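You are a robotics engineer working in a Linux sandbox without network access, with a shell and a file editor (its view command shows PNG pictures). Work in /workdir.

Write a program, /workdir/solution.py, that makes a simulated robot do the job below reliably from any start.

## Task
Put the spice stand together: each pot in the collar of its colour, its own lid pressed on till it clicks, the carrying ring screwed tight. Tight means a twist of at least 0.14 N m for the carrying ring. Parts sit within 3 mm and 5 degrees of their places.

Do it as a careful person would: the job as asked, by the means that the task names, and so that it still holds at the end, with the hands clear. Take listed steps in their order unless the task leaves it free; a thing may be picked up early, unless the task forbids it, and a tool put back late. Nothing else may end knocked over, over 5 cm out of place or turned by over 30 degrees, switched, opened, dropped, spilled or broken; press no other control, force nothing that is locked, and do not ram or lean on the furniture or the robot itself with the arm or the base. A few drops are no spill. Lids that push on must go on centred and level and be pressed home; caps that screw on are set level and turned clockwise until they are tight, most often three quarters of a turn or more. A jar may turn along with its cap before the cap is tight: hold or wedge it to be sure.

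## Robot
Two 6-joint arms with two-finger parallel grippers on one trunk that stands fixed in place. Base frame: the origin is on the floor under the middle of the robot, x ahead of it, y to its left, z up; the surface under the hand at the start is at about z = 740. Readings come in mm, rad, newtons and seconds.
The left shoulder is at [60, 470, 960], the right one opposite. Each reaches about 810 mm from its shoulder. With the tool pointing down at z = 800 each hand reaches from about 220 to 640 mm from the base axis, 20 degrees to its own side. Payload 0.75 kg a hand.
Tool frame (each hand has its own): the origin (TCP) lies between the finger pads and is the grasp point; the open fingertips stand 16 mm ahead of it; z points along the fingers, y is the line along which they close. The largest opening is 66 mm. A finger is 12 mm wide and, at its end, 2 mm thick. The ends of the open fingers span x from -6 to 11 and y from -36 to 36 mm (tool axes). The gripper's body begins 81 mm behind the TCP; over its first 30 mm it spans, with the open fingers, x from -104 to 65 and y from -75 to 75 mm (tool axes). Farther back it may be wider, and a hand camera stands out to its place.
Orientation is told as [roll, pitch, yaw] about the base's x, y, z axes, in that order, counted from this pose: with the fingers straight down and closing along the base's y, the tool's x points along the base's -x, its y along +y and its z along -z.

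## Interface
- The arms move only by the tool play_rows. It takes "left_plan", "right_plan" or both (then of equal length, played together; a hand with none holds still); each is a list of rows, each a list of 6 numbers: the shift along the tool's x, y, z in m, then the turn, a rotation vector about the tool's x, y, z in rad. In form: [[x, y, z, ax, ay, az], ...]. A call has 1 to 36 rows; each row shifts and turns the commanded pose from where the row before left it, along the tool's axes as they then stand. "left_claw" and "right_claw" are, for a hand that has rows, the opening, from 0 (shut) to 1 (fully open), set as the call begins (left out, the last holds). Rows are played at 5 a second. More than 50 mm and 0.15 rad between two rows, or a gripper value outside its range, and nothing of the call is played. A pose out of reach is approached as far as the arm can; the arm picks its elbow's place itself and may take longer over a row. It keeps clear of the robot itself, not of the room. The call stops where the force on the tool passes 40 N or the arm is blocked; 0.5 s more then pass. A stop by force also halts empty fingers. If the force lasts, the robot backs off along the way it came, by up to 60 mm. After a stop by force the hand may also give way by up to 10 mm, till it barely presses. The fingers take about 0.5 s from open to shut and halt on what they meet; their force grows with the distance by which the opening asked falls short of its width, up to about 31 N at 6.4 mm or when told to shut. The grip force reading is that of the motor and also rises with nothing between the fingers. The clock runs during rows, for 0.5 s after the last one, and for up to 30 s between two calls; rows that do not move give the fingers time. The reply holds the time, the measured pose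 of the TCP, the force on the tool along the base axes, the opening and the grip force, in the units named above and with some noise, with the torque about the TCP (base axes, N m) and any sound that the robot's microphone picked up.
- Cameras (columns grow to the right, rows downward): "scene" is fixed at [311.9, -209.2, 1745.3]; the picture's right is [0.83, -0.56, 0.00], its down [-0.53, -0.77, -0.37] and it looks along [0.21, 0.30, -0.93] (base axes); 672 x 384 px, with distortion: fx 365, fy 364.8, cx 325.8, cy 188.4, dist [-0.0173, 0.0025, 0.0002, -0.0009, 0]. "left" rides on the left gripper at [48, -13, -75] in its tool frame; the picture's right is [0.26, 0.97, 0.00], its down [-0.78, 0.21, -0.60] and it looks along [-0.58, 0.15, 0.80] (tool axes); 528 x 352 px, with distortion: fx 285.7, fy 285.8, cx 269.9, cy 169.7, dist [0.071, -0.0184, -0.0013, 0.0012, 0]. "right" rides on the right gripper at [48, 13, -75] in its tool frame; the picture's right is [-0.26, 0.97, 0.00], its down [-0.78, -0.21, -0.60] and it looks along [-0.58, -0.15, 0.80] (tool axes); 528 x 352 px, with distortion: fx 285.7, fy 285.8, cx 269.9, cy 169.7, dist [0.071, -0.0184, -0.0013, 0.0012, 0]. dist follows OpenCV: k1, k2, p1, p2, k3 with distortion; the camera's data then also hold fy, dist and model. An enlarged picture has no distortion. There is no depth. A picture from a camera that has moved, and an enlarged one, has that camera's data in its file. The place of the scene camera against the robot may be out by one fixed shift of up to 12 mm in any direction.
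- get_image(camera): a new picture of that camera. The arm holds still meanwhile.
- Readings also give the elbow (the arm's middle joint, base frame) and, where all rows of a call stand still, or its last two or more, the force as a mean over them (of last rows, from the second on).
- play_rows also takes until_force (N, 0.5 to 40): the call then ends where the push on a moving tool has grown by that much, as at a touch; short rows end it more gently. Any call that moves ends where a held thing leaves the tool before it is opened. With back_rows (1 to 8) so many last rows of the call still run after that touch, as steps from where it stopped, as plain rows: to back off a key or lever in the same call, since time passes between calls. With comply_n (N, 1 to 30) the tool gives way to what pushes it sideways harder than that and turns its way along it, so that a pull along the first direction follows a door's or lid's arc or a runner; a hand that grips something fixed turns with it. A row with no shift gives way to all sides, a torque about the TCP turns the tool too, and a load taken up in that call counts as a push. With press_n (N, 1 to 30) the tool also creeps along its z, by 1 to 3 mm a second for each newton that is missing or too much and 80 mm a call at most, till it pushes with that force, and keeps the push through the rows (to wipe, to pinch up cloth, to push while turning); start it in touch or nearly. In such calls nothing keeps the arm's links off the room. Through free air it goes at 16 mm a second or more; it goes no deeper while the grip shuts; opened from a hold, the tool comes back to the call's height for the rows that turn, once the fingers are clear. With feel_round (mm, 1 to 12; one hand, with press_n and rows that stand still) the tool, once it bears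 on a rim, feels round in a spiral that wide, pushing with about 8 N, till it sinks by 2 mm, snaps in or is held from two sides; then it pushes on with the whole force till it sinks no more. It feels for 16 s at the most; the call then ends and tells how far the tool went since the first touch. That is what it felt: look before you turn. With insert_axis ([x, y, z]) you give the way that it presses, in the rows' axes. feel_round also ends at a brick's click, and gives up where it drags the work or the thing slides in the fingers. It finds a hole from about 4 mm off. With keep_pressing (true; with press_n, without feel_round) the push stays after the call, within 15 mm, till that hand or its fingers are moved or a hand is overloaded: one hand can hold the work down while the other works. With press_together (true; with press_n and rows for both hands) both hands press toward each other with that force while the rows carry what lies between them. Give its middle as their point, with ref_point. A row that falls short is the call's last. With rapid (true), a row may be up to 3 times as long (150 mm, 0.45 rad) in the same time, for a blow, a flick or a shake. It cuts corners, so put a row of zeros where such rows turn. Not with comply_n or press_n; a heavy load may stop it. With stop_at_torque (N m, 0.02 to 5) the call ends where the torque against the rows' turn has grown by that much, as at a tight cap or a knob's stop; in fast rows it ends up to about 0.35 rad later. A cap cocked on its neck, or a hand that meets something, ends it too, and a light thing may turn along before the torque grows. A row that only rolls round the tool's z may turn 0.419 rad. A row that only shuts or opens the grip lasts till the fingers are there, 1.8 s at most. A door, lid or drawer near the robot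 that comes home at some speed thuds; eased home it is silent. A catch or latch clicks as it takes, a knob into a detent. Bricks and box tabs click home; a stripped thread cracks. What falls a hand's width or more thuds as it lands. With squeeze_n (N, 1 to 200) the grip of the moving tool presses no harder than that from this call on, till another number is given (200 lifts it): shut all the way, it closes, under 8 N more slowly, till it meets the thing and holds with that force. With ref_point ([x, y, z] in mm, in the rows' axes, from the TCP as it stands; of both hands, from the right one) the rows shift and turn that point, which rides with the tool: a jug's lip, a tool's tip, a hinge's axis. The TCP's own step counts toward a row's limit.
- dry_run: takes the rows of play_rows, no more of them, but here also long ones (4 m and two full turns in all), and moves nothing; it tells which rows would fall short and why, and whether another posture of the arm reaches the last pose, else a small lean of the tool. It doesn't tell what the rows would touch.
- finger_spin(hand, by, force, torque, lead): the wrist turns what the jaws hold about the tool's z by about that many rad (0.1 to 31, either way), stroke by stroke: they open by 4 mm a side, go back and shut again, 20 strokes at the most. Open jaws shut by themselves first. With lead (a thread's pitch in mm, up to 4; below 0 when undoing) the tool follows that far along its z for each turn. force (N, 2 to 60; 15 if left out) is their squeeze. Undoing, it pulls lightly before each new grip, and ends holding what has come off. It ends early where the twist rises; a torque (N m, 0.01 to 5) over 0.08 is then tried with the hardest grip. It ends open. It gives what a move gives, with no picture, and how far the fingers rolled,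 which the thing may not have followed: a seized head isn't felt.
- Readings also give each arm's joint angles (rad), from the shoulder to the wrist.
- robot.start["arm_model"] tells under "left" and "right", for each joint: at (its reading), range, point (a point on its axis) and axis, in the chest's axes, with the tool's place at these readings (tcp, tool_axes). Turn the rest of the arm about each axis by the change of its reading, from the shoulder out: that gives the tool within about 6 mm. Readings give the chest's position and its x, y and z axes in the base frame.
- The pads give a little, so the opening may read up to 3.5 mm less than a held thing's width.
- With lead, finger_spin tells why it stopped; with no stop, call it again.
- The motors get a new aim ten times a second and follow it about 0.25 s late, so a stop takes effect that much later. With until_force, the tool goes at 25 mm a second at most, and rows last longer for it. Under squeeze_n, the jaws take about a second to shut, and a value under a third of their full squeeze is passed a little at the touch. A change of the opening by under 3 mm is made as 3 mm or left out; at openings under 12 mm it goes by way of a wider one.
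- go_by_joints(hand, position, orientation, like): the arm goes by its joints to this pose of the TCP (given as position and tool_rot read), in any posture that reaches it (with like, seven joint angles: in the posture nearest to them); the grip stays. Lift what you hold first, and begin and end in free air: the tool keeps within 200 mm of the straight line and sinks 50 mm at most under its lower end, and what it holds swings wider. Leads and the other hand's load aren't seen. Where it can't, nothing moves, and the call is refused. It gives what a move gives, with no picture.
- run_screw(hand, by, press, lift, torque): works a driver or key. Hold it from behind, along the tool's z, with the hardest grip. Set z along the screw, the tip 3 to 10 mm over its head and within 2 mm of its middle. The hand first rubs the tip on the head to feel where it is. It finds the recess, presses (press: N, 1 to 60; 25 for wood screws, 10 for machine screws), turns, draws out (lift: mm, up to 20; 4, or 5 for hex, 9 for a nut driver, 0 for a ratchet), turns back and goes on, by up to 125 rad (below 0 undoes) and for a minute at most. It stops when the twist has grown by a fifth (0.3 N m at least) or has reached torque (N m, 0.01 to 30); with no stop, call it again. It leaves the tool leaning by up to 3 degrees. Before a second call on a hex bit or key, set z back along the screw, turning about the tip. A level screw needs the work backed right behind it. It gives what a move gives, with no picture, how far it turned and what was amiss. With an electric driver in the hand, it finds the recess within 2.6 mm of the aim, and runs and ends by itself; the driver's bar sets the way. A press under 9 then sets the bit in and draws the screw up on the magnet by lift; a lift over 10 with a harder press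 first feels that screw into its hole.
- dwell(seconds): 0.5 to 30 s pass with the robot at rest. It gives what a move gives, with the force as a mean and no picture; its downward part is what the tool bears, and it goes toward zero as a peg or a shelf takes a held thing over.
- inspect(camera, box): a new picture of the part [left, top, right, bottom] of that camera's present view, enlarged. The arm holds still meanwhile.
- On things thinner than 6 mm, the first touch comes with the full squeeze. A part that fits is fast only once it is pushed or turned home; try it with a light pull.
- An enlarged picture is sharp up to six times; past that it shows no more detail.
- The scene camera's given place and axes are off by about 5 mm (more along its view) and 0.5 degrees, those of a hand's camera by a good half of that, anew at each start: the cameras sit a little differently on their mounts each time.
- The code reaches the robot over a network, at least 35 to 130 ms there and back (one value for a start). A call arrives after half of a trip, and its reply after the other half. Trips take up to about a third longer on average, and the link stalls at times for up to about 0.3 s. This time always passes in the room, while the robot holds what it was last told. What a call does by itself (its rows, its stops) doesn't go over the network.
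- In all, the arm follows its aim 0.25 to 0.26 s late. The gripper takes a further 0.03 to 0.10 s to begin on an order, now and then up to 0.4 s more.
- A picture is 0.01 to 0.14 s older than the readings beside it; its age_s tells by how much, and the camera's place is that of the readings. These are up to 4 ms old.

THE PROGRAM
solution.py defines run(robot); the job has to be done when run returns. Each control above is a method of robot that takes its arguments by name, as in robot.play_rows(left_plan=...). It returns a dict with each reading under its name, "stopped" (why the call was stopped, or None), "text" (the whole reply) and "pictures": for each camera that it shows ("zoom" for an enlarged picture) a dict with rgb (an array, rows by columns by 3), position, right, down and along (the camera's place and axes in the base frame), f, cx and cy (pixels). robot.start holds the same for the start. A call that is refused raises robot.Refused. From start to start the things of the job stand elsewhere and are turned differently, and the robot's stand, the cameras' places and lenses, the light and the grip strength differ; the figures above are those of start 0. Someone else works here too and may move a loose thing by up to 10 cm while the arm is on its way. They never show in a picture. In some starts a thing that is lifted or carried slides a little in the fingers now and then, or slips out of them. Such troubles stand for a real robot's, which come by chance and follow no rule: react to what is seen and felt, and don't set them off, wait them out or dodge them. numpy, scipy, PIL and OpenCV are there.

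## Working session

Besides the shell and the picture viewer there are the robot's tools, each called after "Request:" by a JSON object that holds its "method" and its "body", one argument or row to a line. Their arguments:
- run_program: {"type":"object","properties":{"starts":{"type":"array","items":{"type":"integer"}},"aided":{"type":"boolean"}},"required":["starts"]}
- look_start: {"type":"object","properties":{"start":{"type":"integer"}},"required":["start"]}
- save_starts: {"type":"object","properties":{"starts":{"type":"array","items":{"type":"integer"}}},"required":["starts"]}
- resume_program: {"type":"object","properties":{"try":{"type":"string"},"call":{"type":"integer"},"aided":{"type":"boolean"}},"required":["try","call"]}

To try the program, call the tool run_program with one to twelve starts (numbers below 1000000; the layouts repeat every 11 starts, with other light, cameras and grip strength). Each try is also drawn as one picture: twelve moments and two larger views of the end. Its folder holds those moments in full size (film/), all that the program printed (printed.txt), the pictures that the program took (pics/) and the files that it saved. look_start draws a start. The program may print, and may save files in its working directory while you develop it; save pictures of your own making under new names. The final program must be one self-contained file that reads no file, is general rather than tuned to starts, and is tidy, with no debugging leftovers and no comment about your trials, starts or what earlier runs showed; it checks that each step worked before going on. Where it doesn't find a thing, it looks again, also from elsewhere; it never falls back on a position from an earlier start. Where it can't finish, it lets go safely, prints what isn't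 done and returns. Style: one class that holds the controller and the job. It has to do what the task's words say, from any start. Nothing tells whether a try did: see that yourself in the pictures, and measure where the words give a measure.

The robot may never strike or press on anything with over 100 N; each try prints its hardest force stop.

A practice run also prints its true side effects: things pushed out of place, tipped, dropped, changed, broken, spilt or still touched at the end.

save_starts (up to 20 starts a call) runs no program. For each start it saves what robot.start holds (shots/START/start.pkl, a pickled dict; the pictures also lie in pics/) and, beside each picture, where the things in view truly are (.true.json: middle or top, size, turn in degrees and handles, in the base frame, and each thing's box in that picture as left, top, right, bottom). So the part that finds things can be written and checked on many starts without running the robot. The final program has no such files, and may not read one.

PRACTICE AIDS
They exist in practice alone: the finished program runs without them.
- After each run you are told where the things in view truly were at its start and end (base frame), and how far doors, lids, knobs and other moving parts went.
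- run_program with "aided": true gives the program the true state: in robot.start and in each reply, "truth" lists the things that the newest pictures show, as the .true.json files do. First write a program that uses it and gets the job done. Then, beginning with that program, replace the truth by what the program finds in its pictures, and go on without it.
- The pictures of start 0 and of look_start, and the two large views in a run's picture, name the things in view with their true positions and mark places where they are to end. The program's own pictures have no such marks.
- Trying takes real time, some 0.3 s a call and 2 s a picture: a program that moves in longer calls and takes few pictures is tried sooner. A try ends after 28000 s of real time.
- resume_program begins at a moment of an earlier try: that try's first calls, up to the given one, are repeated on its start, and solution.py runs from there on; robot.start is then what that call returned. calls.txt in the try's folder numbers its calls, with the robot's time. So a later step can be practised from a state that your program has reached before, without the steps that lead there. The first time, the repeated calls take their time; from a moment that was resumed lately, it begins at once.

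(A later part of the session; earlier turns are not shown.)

```bash
cd /workdir; cat src/a_geom.py src/b_vision.py
```

```text
"""Puts the spice stand together: pots into their collars, lids pressed on, carrying ring screwed tight.

Things are found by fitting their outlines to camera pictures. Every fit also feeds a Kalman filter
that learns how far the arms and cameras truly lie from their readings. Lengths are in mm, angles in rad.
"""
from collections import namedtuple
from contextlib import suppress
from functools import lru_cache
from itertools import product
from types import SimpleNamespace

import cv2
import numpy as np
from numpy.lib.stride_tricks import sliding_window_view
from numpy.linalg import inv, norm
from scipy.ndimage import gaussian_filter1d
from scipy.optimize import linear_sum_assignment
from scipy.spatial.distance import cdist

DEG = np.pi / 180
UP = np.array([0.0, 0.0, 1.0])
ORIGIN = np.zeros(3)


# ---------------------------------------------------------------- rigid motions

def unit(v):
    return v / np.maximum(norm(v, axis=-1, keepdims=True), 1e-12)


def wrap(angle):
    return (angle + np.pi) % (2 * np.pi) - np.pi


def shift(x=0.0, y=0.0, z=0.0):
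    pose = np.eye(4)
    pose[:3, 3] = x, y, z
    return pose


def turn(x=0.0, y=0.0, z=0.0):
    """The pose that turns by the rotation vector (x, y, z)."""
    pose = np.eye(4)
    pose[:3, :3] = cv2.Rodrigues(np.array([x, y, z], float))[0]
    return pose


def rotation_vector(pose):
    m = pose[:3, :3]
    axis = np.array([m[2, 1] - m[1, 2], m[0, 2] - m[2, 0], m[1, 0] - m[0, 1]]) / 2
    sine, cosine = norm(axis), (np.trace(m) - 1) / 2
    if cosine < -0.99:
        return cv2.Rodrigues(np.ascontiguousarray(m))[0].ravel()
    return axis * np.arctan2(sine, cosine) / max(sine, 1e-12)


def carry(pose, points):
    """Takes points out of a pose's frame; a stack of poses gives a stack of point lists."""
    return np.asarray(points, float) @ pose[..., :3, :3].swapaxes(-1, -2) + (pose[:, None] if pose.ndim > 2 else pose)[..., :3, 3]


def spins(count):
    """Turns about z that divide the circle evenly."""
    return np.array([turn(z=2 * np.pi * k / count) for k in range(count)])


def nudge(pose, step, pivot=ORIGIN):
    """Shifts a pose by step[:3] and turns it by step[3:] about its own point `pivot`."""
    at = carry(pose, pivot)
    return shift(*(at + step[:3])) @ turn(*step[3:]) @ shift(*-at) @ pose


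def difference(goal, pose, pivot=ORIGIN):
    """The step with which nudge() takes `pose` to `goal`."""
    return np.r_[carry(goal, pivot) - carry(pose, pivot), rotation_vector(goal @ inv(pose))]


def tilt_of(pose):
    return np.arccos(np.clip(pose[..., 2, 2], -1, 1))


def levelled(pose, pivot=ORIGIN):
    """The nearest pose whose z axis points straight up."""
    return nudge(pose, np.r_[ORIGIN, unit(np.cross(pose[:3, 2], UP)) * tilt_of(pose)], pivot)


def heading(vector):
    return np.arctan2(vector[..., 1], vector[..., 0])


# ---------------------------------------------------------------- the arms

HANDS = ("left", "right")
SHOULDER = {"left": np.array([60.0, 470.0, 960.0]), "right": np.array([60.0, -470.0, 960.0])}
JOINT_SIGN = {"left": np.array([-1, 1, 1, -1, 1, -1.0]), "right": np.ones(6)}
UPPER_ARM, FOREARM, WRIST_TO_TCP, ELBOW_CRANK = 305.94, 300.0, 200.0, 0.1974
JOINT_LOW = np.array([-2.6, -1.2, 0.5, -2.3, 0.14, -2.98])
JOINT_HIGH = np.array([2.6, 1.21, 2.7, 2.3, 2.1, 2.98])
JOINT_STIFFNESS = np.array([60, 200, 200, 35, 40, 10.0])
FINGERS_DOWN = np.diag([-1.0, 1.0, -1.0, 1.0])
PLATE_FRONT, PLATE_TOP = 195.0, 855.0
FULL_OPENING, FINGERTIP = 66.0, np.array([2.5, 0.0, 16.0])


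def nearer_hand(point):
    return "left" if point[1] > 0 else "right"


def joint_frames(hand, q):
    """The frame after each joint; the last one is the tool's."""
    links = (shift(*SHOULDER[hand]) @ turn(z=q[0]), turn(y=q[1] + ELBOW_CRANK),
             shift(z=UPPER_ARM) @ turn(y=q[2] - ELBOW_CRANK), turn(z=q[3]),
             shift(z=FOREARM) @ turn(y=q[4]), shift(z=WRIST_TO_TCP) @ turn(z=q[5]))
    frames = [links[0]]
    for link in links[1:]:
        frames.append(frames[-1] @ link)
    return frames


def forward(hand, q):
    return joint_frames(hand, q)[-1]


def jacobian(hand, q, point):
    """How a point that rides on the hand shifts and turns with each joint."""
    frames = joint_frames(hand, q)
    axes = np.array([frame[:3, k] for frame, k in zip(frames, (2, 1, 1, 2, 1, 2))])
    levers = point - np.array([frame[:3, 3] for frame in frames])
    return np.vstack([np.cross(axes, levers).T, axes.T])


def inverse(hand, tool):
    """Joint angles with the elbow up and the wrist bent down, for one pose or a stack; NaN where out of reach."""
    wrist = tool[..., :3, 3] - WRIST_TO_TCP * tool[..., :3, 2] - SHOULDER[hand]
    cosine = (np.square(wrist).sum(axis=-1) - UPPER_ARM ** 2 - FOREARM ** 2) / (2 * UPPER_ARM * FOREARM)
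    bend = np.arccos(np.where(np.abs(cosine) <= 1, cosine, np.nan))
    lean = np.arctan2(norm(wrist[..., :2], axis=-1), wrist[..., 2])
    lean = lean - np.arctan2(FOREARM * np.sin(bend), UPPER_ARM + FOREARM * cosine)
    out, c, s = unit(wrist * (1, 1, 0)), np.cos(lean + bend)[..., None], np.sin(lean + bend)[..., None]
    m = np.stack([c * out - s * UP, np.cross(UP, out), s * out + c * UP], axis=-2) @ tool[..., :3, :3]
    return np.stack([heading(wrist), lean - ELBOW_CRANK, bend + ELBOW_CRANK, heading(m[..., 2]), tilt_of(m),
                     np.arctan2(m[..., 2, 1], -m[..., 2, 0])], axis=-1)


def gaze(hand, point, distance, tilt, swing=0.0, roll=0.0):
    """The tool pose from which the hand's camera sees a point just past the fingertips."""
    facing = turn(z=heading(point - SHOULDER[hand]) + swing) @ turn(y=-tilt) @ FINGERS_DOWN @ turn(z=roll)
    return shift(*point) @ facing @ shift(0.4 * distance - 48, 0, 75 - 0.92 * distance)


def pose_from_reading(position, rpy):
    return shift(*position) @ turn(z=rpy[2]) @ turn(y=rpy[1]) @ turn(x=rpy[0]) @ FINGERS_DOWN


def rpy_of(tool):
    m = tool @ FINGERS_DOWN
    return [float(np.arctan2(m[2, 1], m[2, 2])), float(-np.arcsin(m[2, 0])), float(heading(m[:3, 0]))]


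def finger_corners(opening):
    """The corners of both fingers in the tool frame."""
    half = opening / 2
    one = [(x, half + y, z) for z, xs, ys in ((16, (-2.4, 7.3), (0, 2.8)), (-14, (-13, 13.5), (2.9, 16)),
                                              (-58, (-31, 31), (4, 30))) for x in xs for y in ys]
    return [np.array(one) * (1, side, 1) for side in (1, -1)]


@lru_cache
def hand_points(opening):
    """Points on the outside of a hand in the tool frame; the first eight are the fingertips' corners."""
    tip, middle, root = np.concatenate([corners.reshape(3, 4, 3) for corners in finger_corners(opening)], axis=1)
    fingers = [a + (b - a) * k for a, b in ((tip, middle), (middle, root)) for k in (0, 0.33, 0.67)] + [root]
    rail = product((-25, 25), range(-75, 76, 25), [-81])
    camera = product((42, 66), (-25, 0, 25), [-70])
    housing = product((-104, -65), (-45, -15, 15, 45), (-81, -135))
    wrist = product((-40, 40), (-45, 45), (-135, -175, -215))
    return np.vstack(fingers + [list(rail), list(camera), list(housing), list(wrist)])


# ---------------------------------------------------------------- outlines of the parts

def lathe(profile, smooth=(), bands=(), at=(0, 0)):
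    """A turned part from its (radius, height) profile; `smooth` lists the corners that show no edge."""
    segments = list(zip(profile[:-1], profile[1:]))
    rims = [corner for i, corner in enumerate(profile) if corner[0] > 0 and i not in smooth] + list(bands)
    return SimpleNamespace(faces=[(at, a, b) for a, b in segments], circles=[(at, r, z) for r, z in rims],
                           walls=[(at, a, b) for a, b in segments if b[1] > a[1]], lines=[], torus=None)


def circle(radius, z, count=12, at=(0, 0)):
    angles = np.arange(count) * 2 * np.pi / count
    return np.column_stack([at[0] + radius * np.cos(angles), at[1] + radius * np.sin(angles), np.full(count, z)])


def part(name, pieces, height, hull, **more):
    fields = {key: sum((getattr(piece, key) for piece in pieces), []) for key in ("faces", "circles", "walls", "lines")}
    middle = np.array([0, 0, height / 2])
    return SimpleNamespace(**{"torus": None, "paints": [], **fields, **more}, name=name, height=height, middle=middle, hull=hull,
                           size=norm(hull - middle, axis=1).max())


def loaded(stand, parts):
    """The stand's shape with turned parts on it; `parts` holds their shapes and places."""
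    pieces = [stand]
    for shape, (x, y, z) in parts:
        faces, walls = ([((x, y), (r1, z1 + z), (r2, z2 + z)) for _, (r1, z1), (r2, z2) in segments]
                        for segments in (shape.faces, shape.walls))
        pieces.append(SimpleNamespace(faces=faces, walls=walls, lines=[],
                                      circles=[((x, y), r, height + z) for _, r, height in shape.circles]))
    return part(stand.name, pieces, stand.height, stand.hull)


COLOURS = ("red", "green", "blue", "white")
COLLARS = [56 * np.array([np.cos(a), np.sin(a)]) for a in np.array([135, 45, -45, -135]) * DEG]
COLLAR_FLOOR, COLLAR_TOP, BOSS_TOP, LID_SEAT = 8.0, 19.8, 22.0, 32.0
POT = part("pot", [lathe([(0, 0), (24, 0), (24, 37.8), (22, 37.8), (22, 3), (0, 3)], (4,),
                         [(24.05, 14.6), (24.05, 32.8)])],
           38, np.vstack([circle(24, 0), circle(24, 38)]), paints=[(circle(24.2, 26, 36), circle(1, 0, 36))])
LID = part("lid", [lathe([(0, 0), (18.4, 0), (20.1, 3.8), (20.1, 5.8), (24.5, 5.8), (24.5, 7.9), (21.85, 7.9), (17, 11),
                          (10, 12.8), (4.9, 13.8), (7.4, 16.8), (7.4, 25.9), (4, 29), (0, 29)], (2, 3, 7, 8, 9, 10))],
           29, np.vstack([circle(18.4, 0), circle(24.5, 7), circle(4.5, 29, 6)]), paints=[(circle(16, 11.5, 36), UP)])
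RING = part("ring", [lathe([(0, 0.01), (4, 0), (12.9, 0), (12.9, 4.1), (7.7, 10.2), (4.5, 21.5), (4.5, 52.4), (8, 57.3),
                            (4.7, 62)], (5, 8))],
            98, np.vstack([circle(13, 0), circle(13, 4)] + [carry(shift(z=78.4) @ turn(x=90 * DEG), circle(19.5, side))
                                                            for side in (4, -4)]), torus=(78.4, 15.9, 3.55))
STAND = part("stand", [lathe([(0, 2.2), (90.6, 2.2), (91, 7.9), (0, 7.9)]),
                       lathe([(15.7, 7.9), (13.1, 13), (13.1, 21.8), (2.8, 21.8), (2.8, 32), (0, 32)], (1,))]
             + [lathe([(27.6, 7.9), (27.6, COLLAR_TOP), (25.55, COLLAR_TOP), (25.55, 7.95), (0, 7.95)], at=at)
                for at in COLLARS],
             32, np.vstack([circle(91, 0, 24), circle(84, COLLAR_TOP, 24), [(0, 0, 32)]]),
             paints=[(np.vstack([circle(21, COLLAR_FLOOR, at=at), circle(26.6, COLLAR_TOP, at=at)]), UP) for at in COLLARS])


def finger_shape(opening):
    """The three edges of each finger that the hand's own camera sees against the room."""
    y = opening / 2 - 0.1
    edges = (((-1.4, y, 16), (6.3, y, 16)), ((-2.9, y + 0.15, 14.5), (-13, y + 2.95, -14)),
             ((7.5, y + 3.2, 15), (11.3, y + 11.5, -4)))
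    lines = [np.array(edge) * (1, side, 1) for edge in edges for side in (1, -1)]
    return SimpleNamespace(faces=[], circles=[], walls=[], lines=lines, torus=None, middle=ORIGIN)


def loop_core(shape, count):
    """Points along the middle of the ring's loop, and the loop's direction at each."""
    z, radius, _ = shape.torus
    out = carry(turn(x=90 * DEG), circle(1, 0, count))
    return z * UP + radius * out, np.cross(out, (0, 1, 0))


def self_hidden(shape, points, eye):
    """Which points of a shape its own faces hide from the eye (all in the shape's frame)."""
    if not shape.faces:
        return np.zeros(len(points), bool)
    cx, cy, r1, z1, r2, z2 = np.array([(*at, *a, *b) for at, a, b in shape.faces], float).T[:, :, None]
    dx, dy, dz = unit(eye - points).T
    x, y, z = points[:, 0] - cx, points[:, 1] - cy, points[:, 2]
    with np.errstate(all="ignore"):
        t = (z1 - z) / dz
        radius = np.hypot(x + t * dx, y + t * dy)
        hit = (z1 == z2) & (t > 0.5) & (radius > np.minimum(r1, r2)) & (radius < np.maximum(r1, r2))
        slope = (r2 - r1) / (z2 - z1)
        radius = r1 + slope * (z - z1)
        a, b = dx * dx + dy * dy - (slope * dz) ** 2, x * dx + y * dy - radius * slope * dz
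        root = np.sqrt(b * b - a * (x * x + y * y - radius * radius))
        for t in ((root - b) / a, (-root - b) / a):
            hit |= (t > 0.5) & (z + t * dz > np.minimum(z1, z2)) & (z + t * dz < np.maximum(z1, z2))
    if shape.torus:
        beads, rays = loop_core(shape, 36)[0][:, None] - points, unit(eye - points)
        ahead = (beads * rays).sum(axis=2)
        hit = np.vstack([hit, (ahead > 0) & (norm(beads - ahead[..., None] * rays, axis=2) < 0.9 * shape.torus[2])])
    return hit.any(axis=0)


def outline(shape, eye, gap):
    """Points about `gap` apart on the edges and silhouettes that show from the eye, and their tangents."""
    points, tangents, lines = [], [], list(shape.lines)
    for at, radius, z in shape.circles:
        count = max(8, int(2 * np.pi * radius / gap))
        points.append(circle(radius, z, count, at))
        tangents.append(np.cross(UP, circle(1, 0, count)))
    for at, (r1, z1), (r2, z2) in shape.walls:
        cosine = (r1 + (r2 - r1) / (z2 - z1) * (eye[2] - z1)) / max(norm(eye[:2] - at), 1e-6)
        for side in (1, -1) if abs(cosine) < 1 else ():
            out = turn(z=heading(eye[:2] - at) + side * np.arccos(cosine))[:3, 0]
            lines.append(((*at, z1) + (r1 + 0.05) * out, (*at, z2) + (r2 + 0.05) * out))
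    for a, b in lines:
        count = max(2, int(norm(b - a) / gap))
        points.append(a + (np.arange(count)[:, None] + 0.5) / count * (b - a))
        tangents.append(np.tile(unit(b - a), (count, 1)))
    if shape.torus:
        core, along = loop_core(shape, int(2 * np.pi * shape.torus[1] / gap))
        points += [core + side * shape.torus[2] * unit(np.cross(along, eye - core)) for side in (1, -1)]
        tangents += [along, along]
    points, tangents = np.vstack(points), np.vstack(tangents)
    shown = ~self_hidden(shape, points, eye)
    return points[shown], tangents[shown]


# ---------------------------------------------------------------- fitting outlines to pictures
# `seen` is always a shape's pose in the frame of the view's camera.

DIRECTIONS = 12
CHART_GRAIN = 0.75
LEVEL = 3.5 * DEG
FREE = (30, 30, 30, 0.1, 0.1, 0.1)


def make_view(camera, picture):
    """A picture with its camera's told pose.

    `covers` (convex hulls) and `screen` (a shape) may hide a thing; `known` marks edges that belong to something else.
    """
    rgb = picture["rgb"]
    f, cx, cy = picture["f"], picture["cx"], picture["cy"]
    u, _, v = np.linalg.svd(np.column_stack([picture["right"], picture["down"], picture["along"]]))
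    told = shift(*picture["position"])
    told[:3, :3] = u @ v
    tones = np.log(cv2.GaussianBlur(rgb.astype(np.float32), (0, 0), 0.6) + 30)
    return SimpleNamespace(camera=camera, told=told, f=f, centre=np.array([cx, cy]), rgb=rgb, tones=tones,
                           size=np.array(rgb.shape[1::-1]), covers=[], screen=None, known=None, maps={})


def project(view, points):
    return view.f * points[..., :2] / np.maximum(points[..., 2:], 1.0) + view.centre


def sample(image, pixels):
    x, y = (np.atleast_2d(pixels[..., k]).astype(np.float32) for k in (0, 1))
    return cv2.remap(image, x, y, cv2.INTER_LINEAR, borderMode=cv2.BORDER_REPLICATE)


def in_plain_sight(view, points):
    """Which points (camera frame) lie inside the picture and behind none of the view's covers."""
    pixels = project(view, points)
    clear = (pixels > 4).all(axis=1) & (pixels < view.size - 5).all(axis=1) & (points[:, 2] > 10)
    for corners, distance in view.covers:
        hull = cv2.convexHull(project(view, corners).astype(np.float32))[:, 0]
        sides = unit(np.roll(hull, -1, axis=0) - hull)
        depth = (pixels[:, None, 1] - hull[:, 1]) * sides[:, 0] - (pixels[:, None, 0] - hull[:, 0]) * sides[:, 1]
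        clear &= (depth.min(axis=1) < -1.5 * view.f / norm(corners.mean(axis=0))) | (norm(points, axis=1) < distance)
    if view.screen:
        shape, to_shape = view.screen
        clear &= ~self_hidden(shape, carry(to_shape, points), to_shape[:3, 3])
    return clear


def visible_outline(view, shape, seen, gap):
    points, tangents = outline(shape, inv(seen)[:3, 3], gap)
    clear = in_plain_sight(view, carry(seen, points))
    return points[clear], tangents[clear]


def edges_in_picture(view, seen, points, tangents):
    """Pixels of outline points and the unit normals of the outline there."""
    pixels = project(view, carry(seen, points))
    along = unit(project(view, carry(seen, points + 0.1 * tangents)) - pixels)
    return pixels, np.column_stack([-along[:, 1], along[:, 0]])


def direction_bins(normals):
    return np.rint(np.arctan2(normals[:, 1], normals[:, 0]) / np.pi * DIRECTIONS).astype(int) % DIRECTIONS


def known_edges(view, shape, seen):
    """For each edge direction a mask of where this shape has such an edge in the picture."""
    pixels, normals = edges_in_picture(view, seen, *visible_outline(view, shape, seen, 0.5))
    masks = np.zeros((DIRECTIONS, *view.size[::-1]), np.uint8)
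    for side in (-1, 0, 1):
        masks[(direction_bins(normals) + side) % DIRECTIONS, *np.rint(pixels).astype(int).T[::-1]] = 1
    width = 2 * max(round(view.f / seen[2, 3]), 1) + 1
    return np.array([cv2.dilate(mask, cv2.getStructuringElement(cv2.MORPH_ELLIPSE, (width, width))) for mask in masks])


def edge_maps(view, scale):
    """For each edge direction a map, from 0 to 1, of where the rescaled picture has such an edge."""
    if scale not in view.maps:
        tones = cv2.resize(view.tones, None, fx=scale, fy=scale,
                           interpolation=cv2.INTER_AREA if scale < 1 else cv2.INTER_LINEAR)
        gx, gy = (cv2.Sobel(tones, cv2.CV_32F, dx, 1 - dx, scale=1 / 8) for dx in (1, 0))
        xx, xy, yy = (gx * gx).sum(axis=2), (gx * gy).sum(axis=2), (gy * gy).sum(axis=2)
        energy, maps = xx + yy, []
        for angle in np.arange(DIRECTIONS) * np.pi / DIRECTIONS:
            c, s = float(np.cos(angle)), float(np.sin(angle))
            agreement = (c * c * xx + 2 * c * s * xy + s * s * yy) / (energy + 1e-9)
            maps.append(cv2.GaussianBlur(agreement ** 4 * energy / (energy + 0.05 ** 2), (0, 0), 0.7))
        if view.known is not None:
            masks = [cv2.resize(mask.astype(np.float32), energy.shape[::-1], interpolation=cv2.INTER_AREA) for mask in view.known]
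            maps = [np.minimum(edges, 1 - 0.8 * np.minimum(1.5 * mask, 1)) for edges, mask in zip(maps, masks)]
        view.maps[scale] = np.array(maps)
    return view.maps[scale]


def slide(view, shape, guesses, reach, grain):
    """Slides each guess up to `reach` mm across the picture in steps of `grain` mm.

    Returns the matches as (merit, pose), best first.
    """
    scale = round(max(carry(guesses[0], shape.middle)[2], 50) / view.f / grain, 2)
    span = int(reach / grain)
    maps, pad = edge_maps(view, scale), 2 * span + 1
    windows = sliding_window_view(np.pad(maps, ((0, 0), (pad, pad), (pad, pad))), (pad, pad), (1, 2))
    matches, eye = [], None
    for seen in guesses:
        if eye is None or norm(unit(inv(seen)[:3, 3]) - eye) > 0.12:
            eye = unit(inv(seen)[:3, 3])
            points, tangents = visible_outline(view, shape, seen, shape.size / 11)
        if len(points) < 20:
            continue
        pixels, normals = edges_in_picture(view, seen, points, tangents)
        x, y = np.rint(((pixels + 0.5) * scale - 0.5).clip(0, np.array(maps.shape[:0:-1]))).astype(int).T + pad - span
        scores = windows[direction_bins(normals), y, x].mean(axis=0)
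        row, column = np.unravel_index(scores.argmax(), scores.shape)
        middle = carry(seen, shape.middle)
        pixel = project(view, middle) + np.array([column - span, row - span]) / scale
        ray = unit(np.r_[(pixel - view.centre) / view.f, 1])
        matches.append(((scores.max() - 0.15) * len(points) ** 0.5, turn(*np.cross(unit(middle), ray)) @ seen))
    return sorted(matches, key=lambda match: -match[0])


def nearest_edges(view, pixels, normals, width):
    """Distance along each normal to the likeliest edge within about `width` pixels, and its strength."""
    steps = np.arange(-2.5 * width - 2, 2.5 * width + 2.01, 0.5)
    grid = pixels[:, None] + steps[None, :, None] * normals[:, None]
    along = normals[:, None, ::-1] * (1, -1)
    profile = sum(sample(view.tones, grid + k * along) for k in (-1.5, 0, 1.5)) / 3
    slope = 2 * norm(gaussian_filter1d(profile, 1.2, axis=1, order=1), axis=2)
    peaks = np.zeros(slope.shape, bool)
    peaks[:, 1:-1] = (slope[:, 1:-1] >= slope[:, :-2]) & (slope[:, 1:-1] > slope[:, 2:])
    best = (peaks * slope / (slope + 0.08) * np.exp(-steps ** 2 / (2 * width ** 2))).argmax(axis=1)
    best, rows = best.clip(1, len(steps) - 2), np.arange(len(pixels))
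    before, at, after = (slope[rows, best + k] for k in (-1, 0, 1))
    distance = steps[best] + 0.25 * np.clip((before - after) / np.minimum(before - 2 * at + after, -1e-9), -1, 1)
    return distance, peaks[rows, best] * at ** 2 / (at ** 2 + 0.06 ** 2)


def refine(view, shape, seen, doubt=FREE, widths=(3, 2, 2, 1.5, 1, 1, 1), gap=2.0):
    """Pulls the outline onto the picture's edges.

    The fit's score is the share of the outline that lies on an edge; its evidence also grows with that length.
    Known edges count neither for it nor against it.
    """
    start, prior = seen, np.diag(np.power(doubt, -2.0))
    for index, width in enumerate(widths):
        if index % 3 == 0:
            points, tangents = visible_outline(view, shape, seen, gap)
        if len(points) < 25:
            return SimpleNamespace(seen=seen, score=0.0, evidence=0.0)
        pixels, normals = edges_in_picture(view, seen, points, tangents)
        distance, strength = nearest_edges(view, pixels, normals, width)
        placed = carry(seen, points)
        slopes = np.column_stack([normals, -(normals * placed[:, :2]).sum(axis=1) / placed[:, 2]]) * view.f / placed[:, 2:]
        slopes = np.hstack([slopes, np.cross(placed - carry(seen, shape.middle), slopes)])
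        step, pull = np.zeros(6), prior @ difference(start, seen, shape.middle)
        for _ in range(4):
            weights = strength / (1 + ((distance - slopes @ step) / (0.5 * width)) ** 2)
            information = slopes.T @ (slopes * weights[:, None])
            step = np.linalg.solve(information + prior, slopes.T @ (weights * distance) + pull)
        seen = nudge(seen, step, shape.middle)
    hits = strength * np.exp(-(distance - slopes @ step) ** 2 / 2)
    alike = (np.abs(normals @ normals.T) > 0.9) & (np.abs(((pixels[:, None] - pixels) * normals).sum(axis=2)) < 1.5)
    crowding = (alike * np.maximum(1 - cdist(pixels, pixels) / (gap * view.f / placed[:, 2]), 0)).sum(axis=1)
    fresh = np.ones(len(hits), bool)
    if view.known is not None:
        x, y = np.rint(pixels).astype(int).clip(0, view.size - 1).T
        fresh = view.known[direction_bins(normals), y, x] == 0
    return SimpleNamespace(seen=seen, score=hits[fresh].sum() / max(fresh.sum(), 25), information=information / 6,
                           evidence=gap * np.sum(fresh * (hits - 0.3) / crowding))


def search(view, shape, guesses, reach, depth, grain=1.0, doubt=FREE, keep=36):
    """Fits from the first guess and the likeliest others, tried `reach` mm across and `depth` mm along the line of sight."""
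    matches = []
    for seen in guesses:
        ray = unit(carry(seen, shape.middle))
        stride = max(2.0, grain * norm(carry(seen, shape.middle)) / shape.size)
        steps = np.arange(-round(depth / stride), round(depth / stride) + 1) * stride
        matches += slide(view, shape, [shift(*ray * step) @ seen for step in steps], reach, grain)[:2]
    starts = [guesses[0]] + [seen for _, seen in sorted(matches, key=lambda match: -match[0])[:keep]]
    return [refine(view, shape, seen, doubt, gap=shape.size / 20) for seen in starts]


def strongest(fits, camera):
    """The fit with the most evidence, or None; one that stands level gets the benefit of the doubt."""
    return max(fits, key=lambda fit: fit.evidence * (1.15 if tilt_of(camera @ fit.seen) < LEVEL else 1), default=None)


def tipped(shape, seen, angle):
    """The pose, and the pose tipped by an angle in eight directions across its own axis."""
    axes = carry(seen, circle(angle, 0, 8)) - seen[:3, 3] if angle else []
    return [seen] + [nudge(seen, np.r_[ORIGIN, axis], shape.middle) for axis in axes]


@lru_cache
def every_attitude(step, spin_count):
    """Turns that point the z axis every way, about `step` degrees apart, each with so many spins over half a turn."""
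    count = round(4 * np.pi / (step * DEG) ** 2)
    return np.array([turn(z=2.4 * k) @ turn(x=np.arccos(1 - (2 * k + 1) / count)) @ turn(z=np.pi * spin / spin_count)
                     for k in range(count) for spin in range(spin_count)])


def hunt(view, shape, middle, reach):
    """Fits of a shape that lies any way round within `reach` of a point, from coarse to fine."""
    screen, view.screen = view.screen, None
    turns = every_attitude(12, 4) if shape.torus else every_attitude(10, 1)
    fits = search(view, shape, shift(*middle) @ turns @ shift(*-shape.middle), reach, reach, 1.5)
    view.screen = screen
    for count in (6, 2):
        leaders = sorted(fits, key=lambda fit: -fit.evidence)[:count]
        fits = sum((search(view, shape, tipped(shape, fit.seen, 5 * DEG), 6, 18, keep=4) for fit in leaders), [])
    return fits


def fit_fingers(view, seen, opening):
    """Finds the hand's own fingers, which tell where the camera truly sits on the hand."""
    shape, maps = finger_shape(opening), edge_maps(view, 0.5)
    points, tangents = visible_outline(view, shape, seen, 1.5)
    bins = direction_bins(edges_in_picture(view, seen, points, tangents)[1])
    moves = np.array(list(product(np.arange(-10, 10.1, 0.5), np.arange(-10, 10.1, 0.5), np.arange(-21, 21.1, 1.5))))
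    pixels = np.rint(project(view, carry(seen, points) + moves[:, None]) * 0.5).astype(int)
    x, y = pixels.clip(0, np.array(maps.shape[:0:-1]) - 1).transpose(2, 0, 1)
    best = moves[maps[bins, y, x].mean(axis=1).argmax()]
    return refine(view, shape, shift(*best) @ seen, (30, 30, 30, 0.002, 0.002, 0.002), (4, 3, 3, 2, 2, 1.5, 1.5), 1.0)


def chart_of(views, camera, area):
    """Pieces together views taken from one camera pose into a top view of the area that holds these points."""
    pose = shift(*camera[:3, 3]) @ FINGERS_DOWN
    chart = SimpleNamespace(f=(camera[2, 3] - area[0, 2]) / CHART_GRAIN, centre=np.zeros(2))
    pixels = project(chart, carry(inv(pose), area))
    chart.centre = 80 - pixels.min(axis=0)
    size = tuple(np.ptp(pixels, axis=0).astype(int) + 160)
    canvas = np.zeros((*size[::-1], 3), np.uint8)
    for view in views:
        lenses = [np.array([[v.f, 0, v.centre[0]], [0, v.f, v.centre[1]], [0, 0, 1]]) for v in (chart, view)]
        warp = lenses[0] @ (inv(pose) @ camera)[:3, :3] @ inv(lenses[1])
        cv2.warpPerspective(view.rgb, warp, size, canvas, borderMode=cv2.BORDER_TRANSPARENT)
    return make_view(None, dict(zip(("right", "down", "along", "position"), pose[:3].T), rgb=canvas, f=chart.f,
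                                cx=chart.centre[0], cy=chart.centre[1]))


def scan(chart, shape, attitudes, spots, count, depth=1.5):
    """Fits of a shape that rests in one of these attitudes, at the `count` likeliest places round the spots."""
    rests = [shift(*-carry(attitude, shape.middle)[:2], -carry(attitude, shape.hull)[:, 2].min()) @ attitude
             for attitude in attitudes]
    to_camera, peaks, fits = inv(chart.told), [], []
    guesses = [to_camera @ shift(*spot) @ rest for rest in rests for spot in spots]
    for _, seen in slide(chart, shape, guesses, chart.pitch / 2 + 2, 1.5) if guesses else ():
        if len(peaks) < count and all(norm(carry(seen, shape.middle) - carry(peak, shape.middle)) > 20 for peak in peaks):
            peaks.append(seen)
    for seen in peaks:
        guesses = tipped(shape, seen, 10 * DEG) + [to_camera @ levelled(chart.told @ seen, shape.middle)]
        fits.append(strongest(search(chart, shape, guesses, 12, 0, 1.5, (30, 30, depth, 0.1, 0.1, 0.1)), chart.told))
    return fits


def tints(view, shape, seen):
    """For each painted patch of a shape its weighted hue, and the weight: how well the patch shows."""
    eye, rows = inv(seen)[:3, 3], []
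    for points, normals in shape.paints:
        placed, facing = carry(seen, points), (normals * unit(eye - points)).sum(axis=1) - 0.15
        shown = (facing > 0) & ~self_hidden(shape, points, eye) & in_plain_sight(view, placed)
        tones = sample(view.tones, project(view, placed))[0][shown]
        hue = np.median(tones - tones.mean(axis=1, keepdims=True), axis=0) if shown.any() else ORIGIN
        rows.append(np.r_[hue, 1] * facing[shown].sum())
    return np.reshape(rows, (-1, 4))


def colours_of(patches, choices):
    """Shares the colours out among patches with these summed tints; white goes to the least coloured."""
    hues = patches[:, :3] / np.maximum(patches[:, 3:], 1e-6)
    purity = np.column_stack([hues - np.maximum(np.roll(hues, 1, axis=1), np.roll(hues, 2, axis=1)), np.zeros(len(hues))])
    order = linear_sum_assignment(purity[:, [COLOURS.index(colour) for colour in choices]], maximize=True)[1]
    return [choices[k] for k in order]
```

```bash
cd /workdir; cat src/c_ctrl.py
```

```text
# ---------------------------------------------------------------- the controller and the job

TABLE_Z, BOARD_Z = 740.0, 750.0
LIFT = 65.0
NEAR_LOOK = shift(x=10, z=-50)
LEG_COST = 6.0
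RIMS = {"pot": 12.0, "lid": 6.0, "ring": 10.0}
WRIST_TURN = 2.85
TIGHT_READING = 0.33
LEAST_SCORE, GOOD_SCORE = 0.45, 0.6
WORKING_REACH = 566.0
MOST_FAILURES = 6
WORK_AREA = ((210, 780), (-540, 600))
SWEEP = [np.array([500.0, y, BOARD_Z]) for y in (110, 340, -110, -340)]

# Where a part is gripped on its axis, how wide it is there, how far to open, how far the tool may lean
# from that axis and in which turns about it (degrees), and whether the part can be fitted from this grip.
Grip = namedtuple("Grip", "height width opening leans spins fits")
POT_GRIP = Grip(22, 48, 66, (0, 180), (0,), True)
KNOB_GRIP = Grip(20.5, 15, 36, (0, 50), (0,), True)
FLANGE_GRIP = Grip(6.5, 49, 66, (60, 180), (0,), False)
STEM_GRIP = Grip(32, 9, 26, (40, 140), (65, 78, 90, 102, 115), False)
ROLLED_STEM_GRIP = Grip(32, 9, 26, (60, 120), (0, 20, 40, 52, 128, 140, 160), False)
LOOP_GRIP = Grip(77, 40, 62, (0, 0), (90,), True)
LEANING_LOOP_GRIP = Grip(77, 40, 62, (5, 60), (90,), False)
WRENCH_GRIP = Grip(81, 4.5, 62, (0, 0), (0,), True)
STUD_GRIP = Grip(28, 6, 26, (0, 45), (0,), False)
GRIPS = {"pot": (POT_GRIP,), "lid": (KNOB_GRIP, FLANGE_GRIP), "stand": (STUD_GRIP,),
         "ring": (STEM_GRIP, ROLLED_STEM_GRIP, LOOP_GRIP, LEANING_LOOP_GRIP)}

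# The turns about its axis that leave a part's grips as they are, and the tilts (degrees) at which it may
# be let go on the way, each with the tilt that it then comes to rest at.
SYMMETRY = {"pot": spins(24), "lid": spins(24), "ring": spins(2), "stand": spins(24)}
RELEASES = {"pot": ((0, 0), (30, 0), (90, 90)), "lid": ((0, 0), (35, 0)), "ring": ((0, 0), (95.4, 95.4))}

# The tilts at which a thing may be found, each with the step and the range of its turns (all in degrees);
# on top of the stand, a part may also be propped up at other tilts.
ATTITUDES = {"stand": ((0, 10, 90),), "pot": ((0, 1, 1), (22, 60, 360), (90, 20, 360), (180, 1, 1)),
             "lid": ((0, 1, 1), (22, 60, 360), (134, 30, 360)), "ring": ((0, 30, 180), (95.4, 8, 360))}
PROPPED = {"pot": ((45, 30, 360), (68, 20, 360), (112, 20, 360)),
           "lid": ((45, 30, 360), (68, 30, 360), (90, 20, 360), (112, 30, 360), (157, 60, 360), (180, 1, 1)),
           "ring": ((20, 15, 360), (40, 10, 360), (65, 8, 360), (125, 8, 360))}


@lru_cache
def grasp_poses(grip):
    """A grip's tool poses in the part's frame; the fingertips pass the part's axis by 3 mm."""
    leans = [lean for lean in range(-175, 181, 5) if grip.leans[0] <= abs(lean) <= grip.leans[1]]
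    pinch = (FINGERTIP - 3 * UP) * (grip is not WRENCH_GRIP, 1, 1)
    return np.array([shift(z=grip.height) @ turn(z=spin * DEG) @ turn(y=lean * DEG) @ FINGERS_DOWN @ shift(*-pinch)
                     for spin in grip.spins for lean in leans])


def resting(shape, point, tilt, yaw):
    """The pose in which a shape, tilted by so many degrees, rests on a level surface on the near side of a point."""
    pose = turn(z=yaw) @ turn(x=tilt * DEG)
    corners = carry(pose, shape.hull)
    return shift(*(point - (corners[:, 0].max(), carry(pose, shape.middle)[1], corners[:, 2].min()))) @ pose


def attitudes(tilts, yaw=0.0):
    return [turn(z=yaw + (spin - (span - step) / 2) * DEG) @ turn(x=tilt * DEG)
            for tilt, step, span in tilts for spin in range(0, span, step)]


def grid(pitch):
    """Points at the board's height all over the work area."""
    return np.array(list(product(*(np.arange(low, high + 1, pitch) for low, high in WORK_AREA), [BOARD_Z])))


def cheapest(options):
    """The option of least cost, or None if all costs are infinite."""
    return min((option for option in options if np.isfinite(option.cost)), key=lambda option: option.cost, default=None)


class SpiceStandJob:
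    def __init__(self, robot):
        self.robot, self.reading = robot, robot.start
        self.lens = {camera: make_view(camera, picture) for camera, picture in robot.start["pictures"].items()}
        self.told_mount = {hand: inv(self.told_tool(hand)) @ self.lens[hand].told for hand in HANDS}
        self.aim = {hand: self.joints(hand) for hand in HANDS}
        self.way = {hand: np.ones(6) for hand in HANDS}
        self.lead = {hand: np.array([[-3, -43, -9, -3, -3, -3], [3, -6, 3, 3, 3, 3]]) / 1000 for hand in HANDS}
        self.held, self.unknowns, self.sounds = {}, [], ""
        self.spread = np.zeros((0, 0))
        self.offsets = {hand: self.unknown(np.array([1, 1.5, 1.5, 3, 3, 1]) * DEG, angles=np.zeros(6)) for hand in HANDS}
        self.base = {hand: self.unknown([4, 4, 2] + [0.1 * DEG] * 3) for hand in HANDS}
        self.mount = {hand: self.unknown([3, 3, 7] + [0.35 * DEG] * 3) for hand in HANDS}
        self.mount["scene"] = self.unknown([9, 9, 14] + [0.5 * DEG] * 3)
        self.last_looked = {hand: self.joints(hand) for hand in HANDS}
        self.stand, *self.parts = [self.add_thing(shape) for shape in [STAND] + [POT] * 4 + [LID] * 4 + [RING]]
        self.home, self.back_line, self.collar_colours, self.mirages = None, WORK_AREA[0][1], None, []

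    # ------------------------------------------------------------ where things truly are

    def unknown(self, doubt, **fields):
        """Adds six unknowns to the filter: the errors of a pose, or of an arm's joint readings."""
        first = len(self.spread)
        self.spread = np.pad(self.spread, (0, 6))
        entry = SimpleNamespace(**{"pose": np.eye(4), "pivot": ORIGIN, "angles": None, **fields}, rows=slice(first, first + 6))
        self.unknowns.append(entry)
        self.doubt(entry, doubt)
        return entry

    def doubt(self, entry, doubt):
        self.spread[entry.rows, :] = self.spread[:, entry.rows] = 0
        self.loosen(entry, doubt)

    def loosen(self, entry, doubt):
        self.spread[entry.rows, entry.rows] += np.diag(np.square(doubt))

    def add_thing(self, shape):
        """A thing is `found` once its pose is roughly known, and `checked` once a hand's camera has seen it there.

        A part is `fast` once it has been pushed or turned home, and has a `seat` once it was seen to sit there.
        """
        return self.unknown(np.zeros(6), shape=shape, kind=shape.name, pivot=shape.middle, found=False, checked=False,
                            colour=None, tints=np.zeros((len(shape.paints), 4)), fast=False, seat=None, failures=0)

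    def suppose(self, thing, pose):
        """Starts a thing's pose afresh; one that is nearly upright is taken to stand level."""
        if thing is self.stand:
            thing.pose = shift(*pose[:2, 3], BOARD_Z) @ turn(z=heading(pose[:3, 0]))
            self.doubt(thing, [40, 40, 0.3, 0.001, 0.001, 0.3])
        elif tilt_of(pose) < LEVEL:
            thing.pose = levelled(pose, thing.pivot)
            self.doubt(thing, [40, 40, 8, 0.004, 0.004, 0.3])
        else:
            thing.pose = pose
            self.doubt(thing, [40, 40, 8, 0.3, 0.3, 0.3])

    def joints(self, hand):
        return np.delete(self.reading[hand + "_joint angles"], 2) * JOINT_SIGN[hand]

    def told_tool(self, hand):
        return pose_from_reading(self.reading[hand + "_position"], self.reading[hand + "_tool_rot"])

    def corrected(self, hand, told):
        q = self.joints(hand)
        return self.base[hand].pose @ forward(hand, q + self.offsets[hand].angles) @ inv(forward(hand, q)) @ told

    def tool(self, hand):
        return self.corrected(hand, self.told_tool(hand))

    def camera_pose(self, view):
        told = view.told if view.camera == "scene" else self.corrected(view.camera, view.told)
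        return told @ self.mount[view.camera].pose

    def camera_now(self, camera):
        return self.camera_pose(self.lens[camera]) if camera == "scene" else self.tool(camera) @ self.camera_on_hand(camera)

    def camera_on_hand(self, hand):
        return self.told_mount[hand] @ self.mount[hand].pose

    def solve(self, hand, tool):
        """The joint readings at which the tool truly has this pose."""
        return inverse(hand, inv(self.base[hand].pose) @ tool) - self.offsets[hand].angles

    def filter_update(self, residual, information, gate=np.inf):
        """An iterated Kalman step; residual() gives the misfit and its slopes against the unknowns.

        Returns False, and changes nothing, if the misfit is more than `gate` standard deviations.
        """
        total = np.zeros(len(self.spread))
        for iteration in range(3):
            misfit, blocks = residual()
            slopes = np.zeros((6, len(total)))
            for entry, block in blocks:
                slopes[:, entry.rows] = block
            weight = information @ inv(np.eye(6) + slopes @ self.spread @ slopes.T @ information)
            if iteration == 0:
                self.surprise = np.sqrt(abs(misfit @ weight @ misfit))
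                if self.surprise > gate:
                    return False
            gain = self.spread @ slopes.T @ weight
            step = -gain @ (misfit - slopes @ total) - total
            total += step
            for entry in self.unknowns:
                if entry.angles is None:
                    entry.pose = nudge(entry.pose, step[entry.rows], entry.pivot)
                else:
                    entry.angles = entry.angles + step[entry.rows]
        self.spread = self.spread - gain @ slopes @ self.spread
        self.spread = (self.spread + self.spread.T) / 2
        return True

    def learn(self, view, thing, fit):
        """Takes in a sighting of a resting thing, which may have moved; False if the sighting makes no sense."""
        hand, mount = view.camera, self.mount[view.camera]
        if hand in HANDS:
            travel = min(1.0, np.sqrt(norm(self.joints(hand) - self.last_looked[hand])))
            self.loosen(self.base[hand], travel * np.array([0.5] * 3 + [0] * 3))
            self.loosen(self.offsets[hand], travel * np.array([0.02, 0.05, 0.05, 0.08, 0.08, 0.03]) * DEG)
            self.last_looked[hand] = self.joints(hand)

        def lever(arm):
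            return np.block([[np.eye(3), np.cross(arm, np.eye(3))], [np.zeros((3, 3)), np.eye(3)]])

        def residual():
            camera = self.camera_pose(view)
            point, axes = carry(camera @ fit.seen, thing.pivot), np.kron(np.eye(2), camera[:3, :3])
            blocks = [(thing, -np.eye(6)), (mount, axes @ lever(carry(fit.seen, thing.pivot)))]
            if hand in HANDS:
                blocks += [(self.base[hand], lever(point)),
                           (self.offsets[hand], jacobian(hand, self.joints(hand) + self.offsets[hand].angles, point))]
            return difference(camera @ fit.seen, thing.pose, thing.pivot), blocks

        distance, ray = norm(carry(fit.seen, thing.pivot)), unit(carry(fit.seen, thing.pivot))
        floor = np.diag([0.15 ** 2] * 3 + [(0.25 / thing.shape.size) ** 2] * 3)
        floor[:3, :3] += np.outer(ray, ray) * (0.2 * distance / thing.shape.size) ** 2
        information = fit.information @ inv(np.eye(6) + floor @ fit.information)
        axes = np.kron(np.eye(2), self.camera_pose(view)[:3, :3])
        information = axes @ information @ axes.T
        sensible = self.filter_update(residual, information, gate=7)
        if not sensible:
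            self.suppose(thing, self.camera_pose(view) @ fit.seen)
            sensible = self.filter_update(residual, information, gate=10)
        self.ride()
        return sensible

    def ride(self):
        """Keeps the parts that are in their seats with the stand."""
        for thing in self.seated():
            thing.pose = self.stand.pose @ thing.seat

    def seated(self):
        return [thing for thing in self.parts if thing.seat is not None]

    def loose(self):
        return [thing for thing in self.parts if thing.seat is None]

    def standing_about(self):
        """The parts that rest at a known place."""
        return [thing for thing in self.parts if thing.found and all(hold.thing is not thing for hold in self.held.values())]

    def learn_mount(self, hand, fit):
        mount, point = self.mount[hand], carry(fit.seen, FINGERTIP)

        def residual():
            block = np.zeros((6, 6))
            block[:3] = np.hstack([np.eye(3), np.cross(point, np.eye(3))])
            misfit = carry(mount.pose, point) - carry(inv(self.told_mount[hand]), FINGERTIP)
            return np.r_[misfit, ORIGIN], [(mount, block)]

        self.filter_update(residual, np.diag([0.3 ** -2, 0.3 ** -2, 0.6 ** -2, 0, 0, 0]))

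    # ------------------------------------------------------------ moving

    def call(self, control, **arguments):
        reply = getattr(self.robot, control)(**arguments)
        if "left_position" in reply:
            self.reading = reply
        self.sounds += reply["text"]
        return reply

    def play(self, hand, rows, opening=None, **options):
        """Plays rows, in several calls if need be; False if the arm was stopped."""
        if opening is not None:
            options[hand + "_claw"] = float(np.clip(opening / FULL_OPENING, 0, 1))
        for first in range(0, len(rows), 36):
            reply = self.call("play_rows", **{hand + "_plan": np.array(rows[first:first + 36], float).tolist()}, **options)
            if reply["stopped"] or "out of reach" in reply["text"]:
                self.aim[hand] = self.joints(hand)
                return False
        return True

    def wait(self, hand, rows=3, **options):
        return self.play(hand, np.zeros((rows, 6)), **options)

    def drive(self, hand, aims, pace=40.0, rest=1, **options):
        """Takes the motors' aim through these joint angles at `pace` mm a row or less."""
        path = [self.aim[hand]]
        for end in aims:
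            fine = np.linspace(path[-1], end, 2 + int(np.abs(end - path[-1]).max() / 0.05))
            steps = np.array([difference(forward(hand, b), forward(hand, a)) for a, b in zip(fine[:-1], fine[1:])])
            rows = np.max([norm(steps[:, :3], axis=1) / pace, norm(steps[:, 3:], axis=1) / 0.135,
                           np.abs(np.diff(fine, axis=0)).max(axis=1) / 0.2], axis=0) + 1e-9
            marks = np.linspace(0, rows.sum(), int(rows.sum()) + 2)[1:]
            path += list(np.column_stack([np.interp(marks, np.r_[0, rows.cumsum()], angles) for angles in fine.T]))
        poses = [forward(hand, q) for q in path]
        moves = [inv(a) @ b for a, b in zip(poses[:-1], poses[1:])] + [np.eye(4)] * rest
        self.aim[hand] = aims[-1]
        return self.play(hand, [np.r_[move[:3, 3] / 1000, rotation_vector(move)] for move in moves], **options)

    def leading(self, hand, q):
        """The aim that brings the joints to q against their friction, given the way each is going."""
        return q + np.where(self.way[hand] > 0, self.lead[hand][1], self.lead[hand][0])

    def follow(self, hand, path, free=True, **options):
        """Moves through joint angles; a move through free air also updates the leads."""
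        before, aims = self.joints(hand), []
        turned, last = np.zeros(6, bool), before
        for q in path:
            way = np.where(np.abs(q - last) > 0.002, np.sign(q - last), self.way[hand])
            turned |= way != self.way[hand]
            slack = way != self.way[hand]
            self.way[hand] = way
            if slack[1:3].any() and np.abs(q - last).max() > 0.02:
                aims.append(self.leading(hand, last))
            aims.append(self.leading(hand, q))
            last = q
        done = self.drive(hand, aims, **options)
        if done and free:
            self.learn_leads(hand, last, turned & (np.abs(last - before).max() < 0.1))
        return done

    def learn_leads(self, hand, wanted, one_sided):
        error, lead = 0.6 * np.clip(wanted - self.joints(hand), -0.02, 0.02), self.lead[hand]
        for side, way in enumerate((-1, 1)):
            lead[side] += error * np.where(self.way[hand] == way, 1, np.where(one_sided, 0.3, 1))
        overlap = np.maximum(lead[0] - lead[1], 0) / 2
        lead += np.outer([-1, 1], overlap)

    def anchor(self, hand):
        """Sets the motors' aim to where the arm is, so that it is known again."""
        self.aim[hand] = self.joints(hand) + self.lead[hand].mean(axis=0)
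        pose = forward(hand, self.aim[hand])
        with suppress(self.robot.Refused):
            self.call("go_by_joints", hand=hand, position=pose[:3, 3].tolist(), orientation=rpy_of(pose),
                      like=np.insert(self.aim[hand] * JOINT_SIGN[hand], 2, 0).tolist())

    def glide(self, hand, goal, **options):
        """Moves the tool in a straight line."""
        start = self.tool(hand)
        step = difference(goal, start)
        count = int(max(norm(step[:3]) / 20, norm(step[3:]) / 0.1)) + 1
        path = [self.solve(hand, nudge(start, step * (k + 1) / count)) for k in range(count)]
        path = np.unwrap([self.joints(hand)] + [q for q in path if np.isfinite(q).all()], axis=0)[1:]
        return len(path) > 0 and self.follow(hand, list(path), **options)

    def edge_over(self, hand, step, rows=1, **options):
        """Shifts the motors' aim by a small step in base axes, whatever the tool rests on."""
        aim = forward(hand, self.aim[hand])
        moved = inverse(hand, shift(*step) @ aim)
        return np.isfinite(moved).all() and self.drive(hand, [moved], max(norm(step) / rows, 0.1) + 0.01, **options)

    def press(self, hand, newtons, aside=(0, 0)):
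        """Leans on what the tool rests on by so much more, straight down, by winding up the soft joints."""
        levers = jacobian(hand, self.joints(hand), carry(self.told_tool(hand), FINGERTIP))
        step = np.linalg.lstsq(levers, np.r_[aside, np.zeros(4)], rcond=1e-4)[0]
        return self.drive(hand, [self.aim[hand] + step - newtons * levers[2] / 1000 / JOINT_STIFFNESS], 4)

    def settle(self, hand, goal, within=0.7, height=2.5, point=FINGERTIP):
        """Brings a point of the tool right over its goal, making do with less the longer it takes."""
        for leeway in (1, 1, 1.1, 1.25, 1.4, 1.6, 1.8, 2, 2.3, 2.6):
            miss = difference(goal, self.tool(hand), point) / leeway
            if abs(miss[2]) > height or norm(miss[:2]) > 3 or norm(miss[3:]) > 2 * DEG:
                self.glide(hand, shift(z=-0.3 * height * np.sign(miss[2])) @ goal, pace=8)
            elif norm(miss[:2]) > within:
                self.edge_over(hand, np.r_[miss[:2] * leeway, 0])
            else:
                return True
        return False

    def opening(self, hand):
        return self.reading[hand + "_grip_width"]

    def borne(self, hand):
        """The force with which the tool is held up."""
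        return self.reading[hand + "_wrist_force"][2]

    # ------------------------------------------------------------ looking

    def view(self, camera, box=None):
        """An undistorted picture of a part of the camera's view, or of all of it."""
        box = np.r_[0, 0, self.lens[camera].size] if box is None else box
        reply = self.call("inspect", camera=camera, box=[int(side) for side in box])
        return make_view(camera, reply["pictures"]["zoom"])

    def view_of(self, camera, point, radius):
        """An enlarged picture of what lies within `radius` of a point, as far as the camera takes it in."""
        lens = self.lens[camera]
        local = carry(inv(self.camera_now(camera)), point)
        share = 2 * radius * lens.f * norm(local) / max(local[2], 1) ** 2 / lens.size[1]
        half = lens.size / 2 * np.clip(share, 1 / 6, 1)
        pixel = np.clip(project(lens, local), half, lens.size - half)
        return self.view(camera, np.r_[pixel - half, pixel + half])

    def cover(self, view, thing):
        """Notes what may stand between the camera and this thing."""
        hand, to_camera = view.camera, inv(self.camera_pose(view))
        if hand in HANDS:
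            to_hand = inv(self.camera_on_hand(hand))
            view.covers = [(carry(to_hand, corners), 0) for corners in finger_corners(self.opening(hand))]
        if thing is not self.stand:
            view.known = known_edges(view, self.stand.shape, to_camera @ self.stand.pose)
            view.screen = self.stand.shape, inv(to_camera @ self.stand.pose)
        others = [(other.shape, other.pose) for other in self.standing_about()
                  if other is not thing and (other.seat is None or other.kind == "ring")]
        others += [(hold.thing.shape, self.tool(holder) @ hold.pose) for holder, hold in self.held.items()]
        for shape, pose in others:
            corners = carry(to_camera @ pose, shape.hull)
            if corners[:, 2].min() > 10:
                view.covers.append((corners, norm(corners.mean(axis=0))))

    def sight(self, camera, thing, reach, others=(), thorough=False):
        """Looks for a resting thing within `reach` of its supposed pose or of other poses, and learns from it.

        A thorough look tries every attitude if those give no good fit.
        """
        shape = thing.shape
        view = self.view_of(camera, carry(thing.pose, thing.pivot), shape.size + reach)
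        self.cover(view, thing)
        pose = self.camera_pose(view)
        guesses = inv(pose) @ [thing.pose, *others]
        fit = strongest(search(view, shape, guesses, reach, 0.6 * reach, 1.5 if thing is self.stand else 1.0), pose)
        if thorough and fit.score < GOOD_SCORE:
            fit = strongest([fit] + hunt(view, shape, carry(guesses[0], shape.middle), reach), pose)
        self.trace(view, thing, fit)
        if fit.score < LEAST_SCORE or not self.learn(view, thing, fit):
            return False
        if shape.paints:
            thing.tints += tints(view, shape, fit.seen)
        return True

    def sight_held(self, hand):
        """Finds how the held thing sits in the fingers, if it shows clearly enough."""
        grip, to_camera = self.held[hand], inv(self.camera_on_hand(hand))
        shape = grip.thing.shape
        view = self.view(hand)
        view.covers = [(carry(to_camera, corners), 0) for corners in finger_corners(self.opening(hand))]
        pinch = carry(inv(grip.pose), FINGERTIP)
        guesses = [to_camera @ nudge(grip.pose, np.array([0, 0, 0, 0, tip * DEG, 0]), pinch) for tip in (0, -6, 6, -14, 14)]
        fit = strongest(search(view, shape, guesses, 8, 6, 0.75), self.camera_now(hand))
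        self.trace(view, grip.thing, fit)
        if fit.score > LEAST_SCORE + 0.02 * min(norm(difference(fit.seen, guesses[0], shape.middle)[:3]), 6):
            grip.pose = inv(to_camera) @ fit.seen

    def calibrate_mount(self, hand):
        view = self.view(hand)
        fit = fit_fingers(view, inv(self.camera_on_hand(hand)), self.opening(hand))
        self.trace(view, None, fit)
        if fit.score > 0.4:
            self.learn_mount(hand, fit)
        return fit.score > 0.4

    def trace(self, view, thing, fit):
        pass
```

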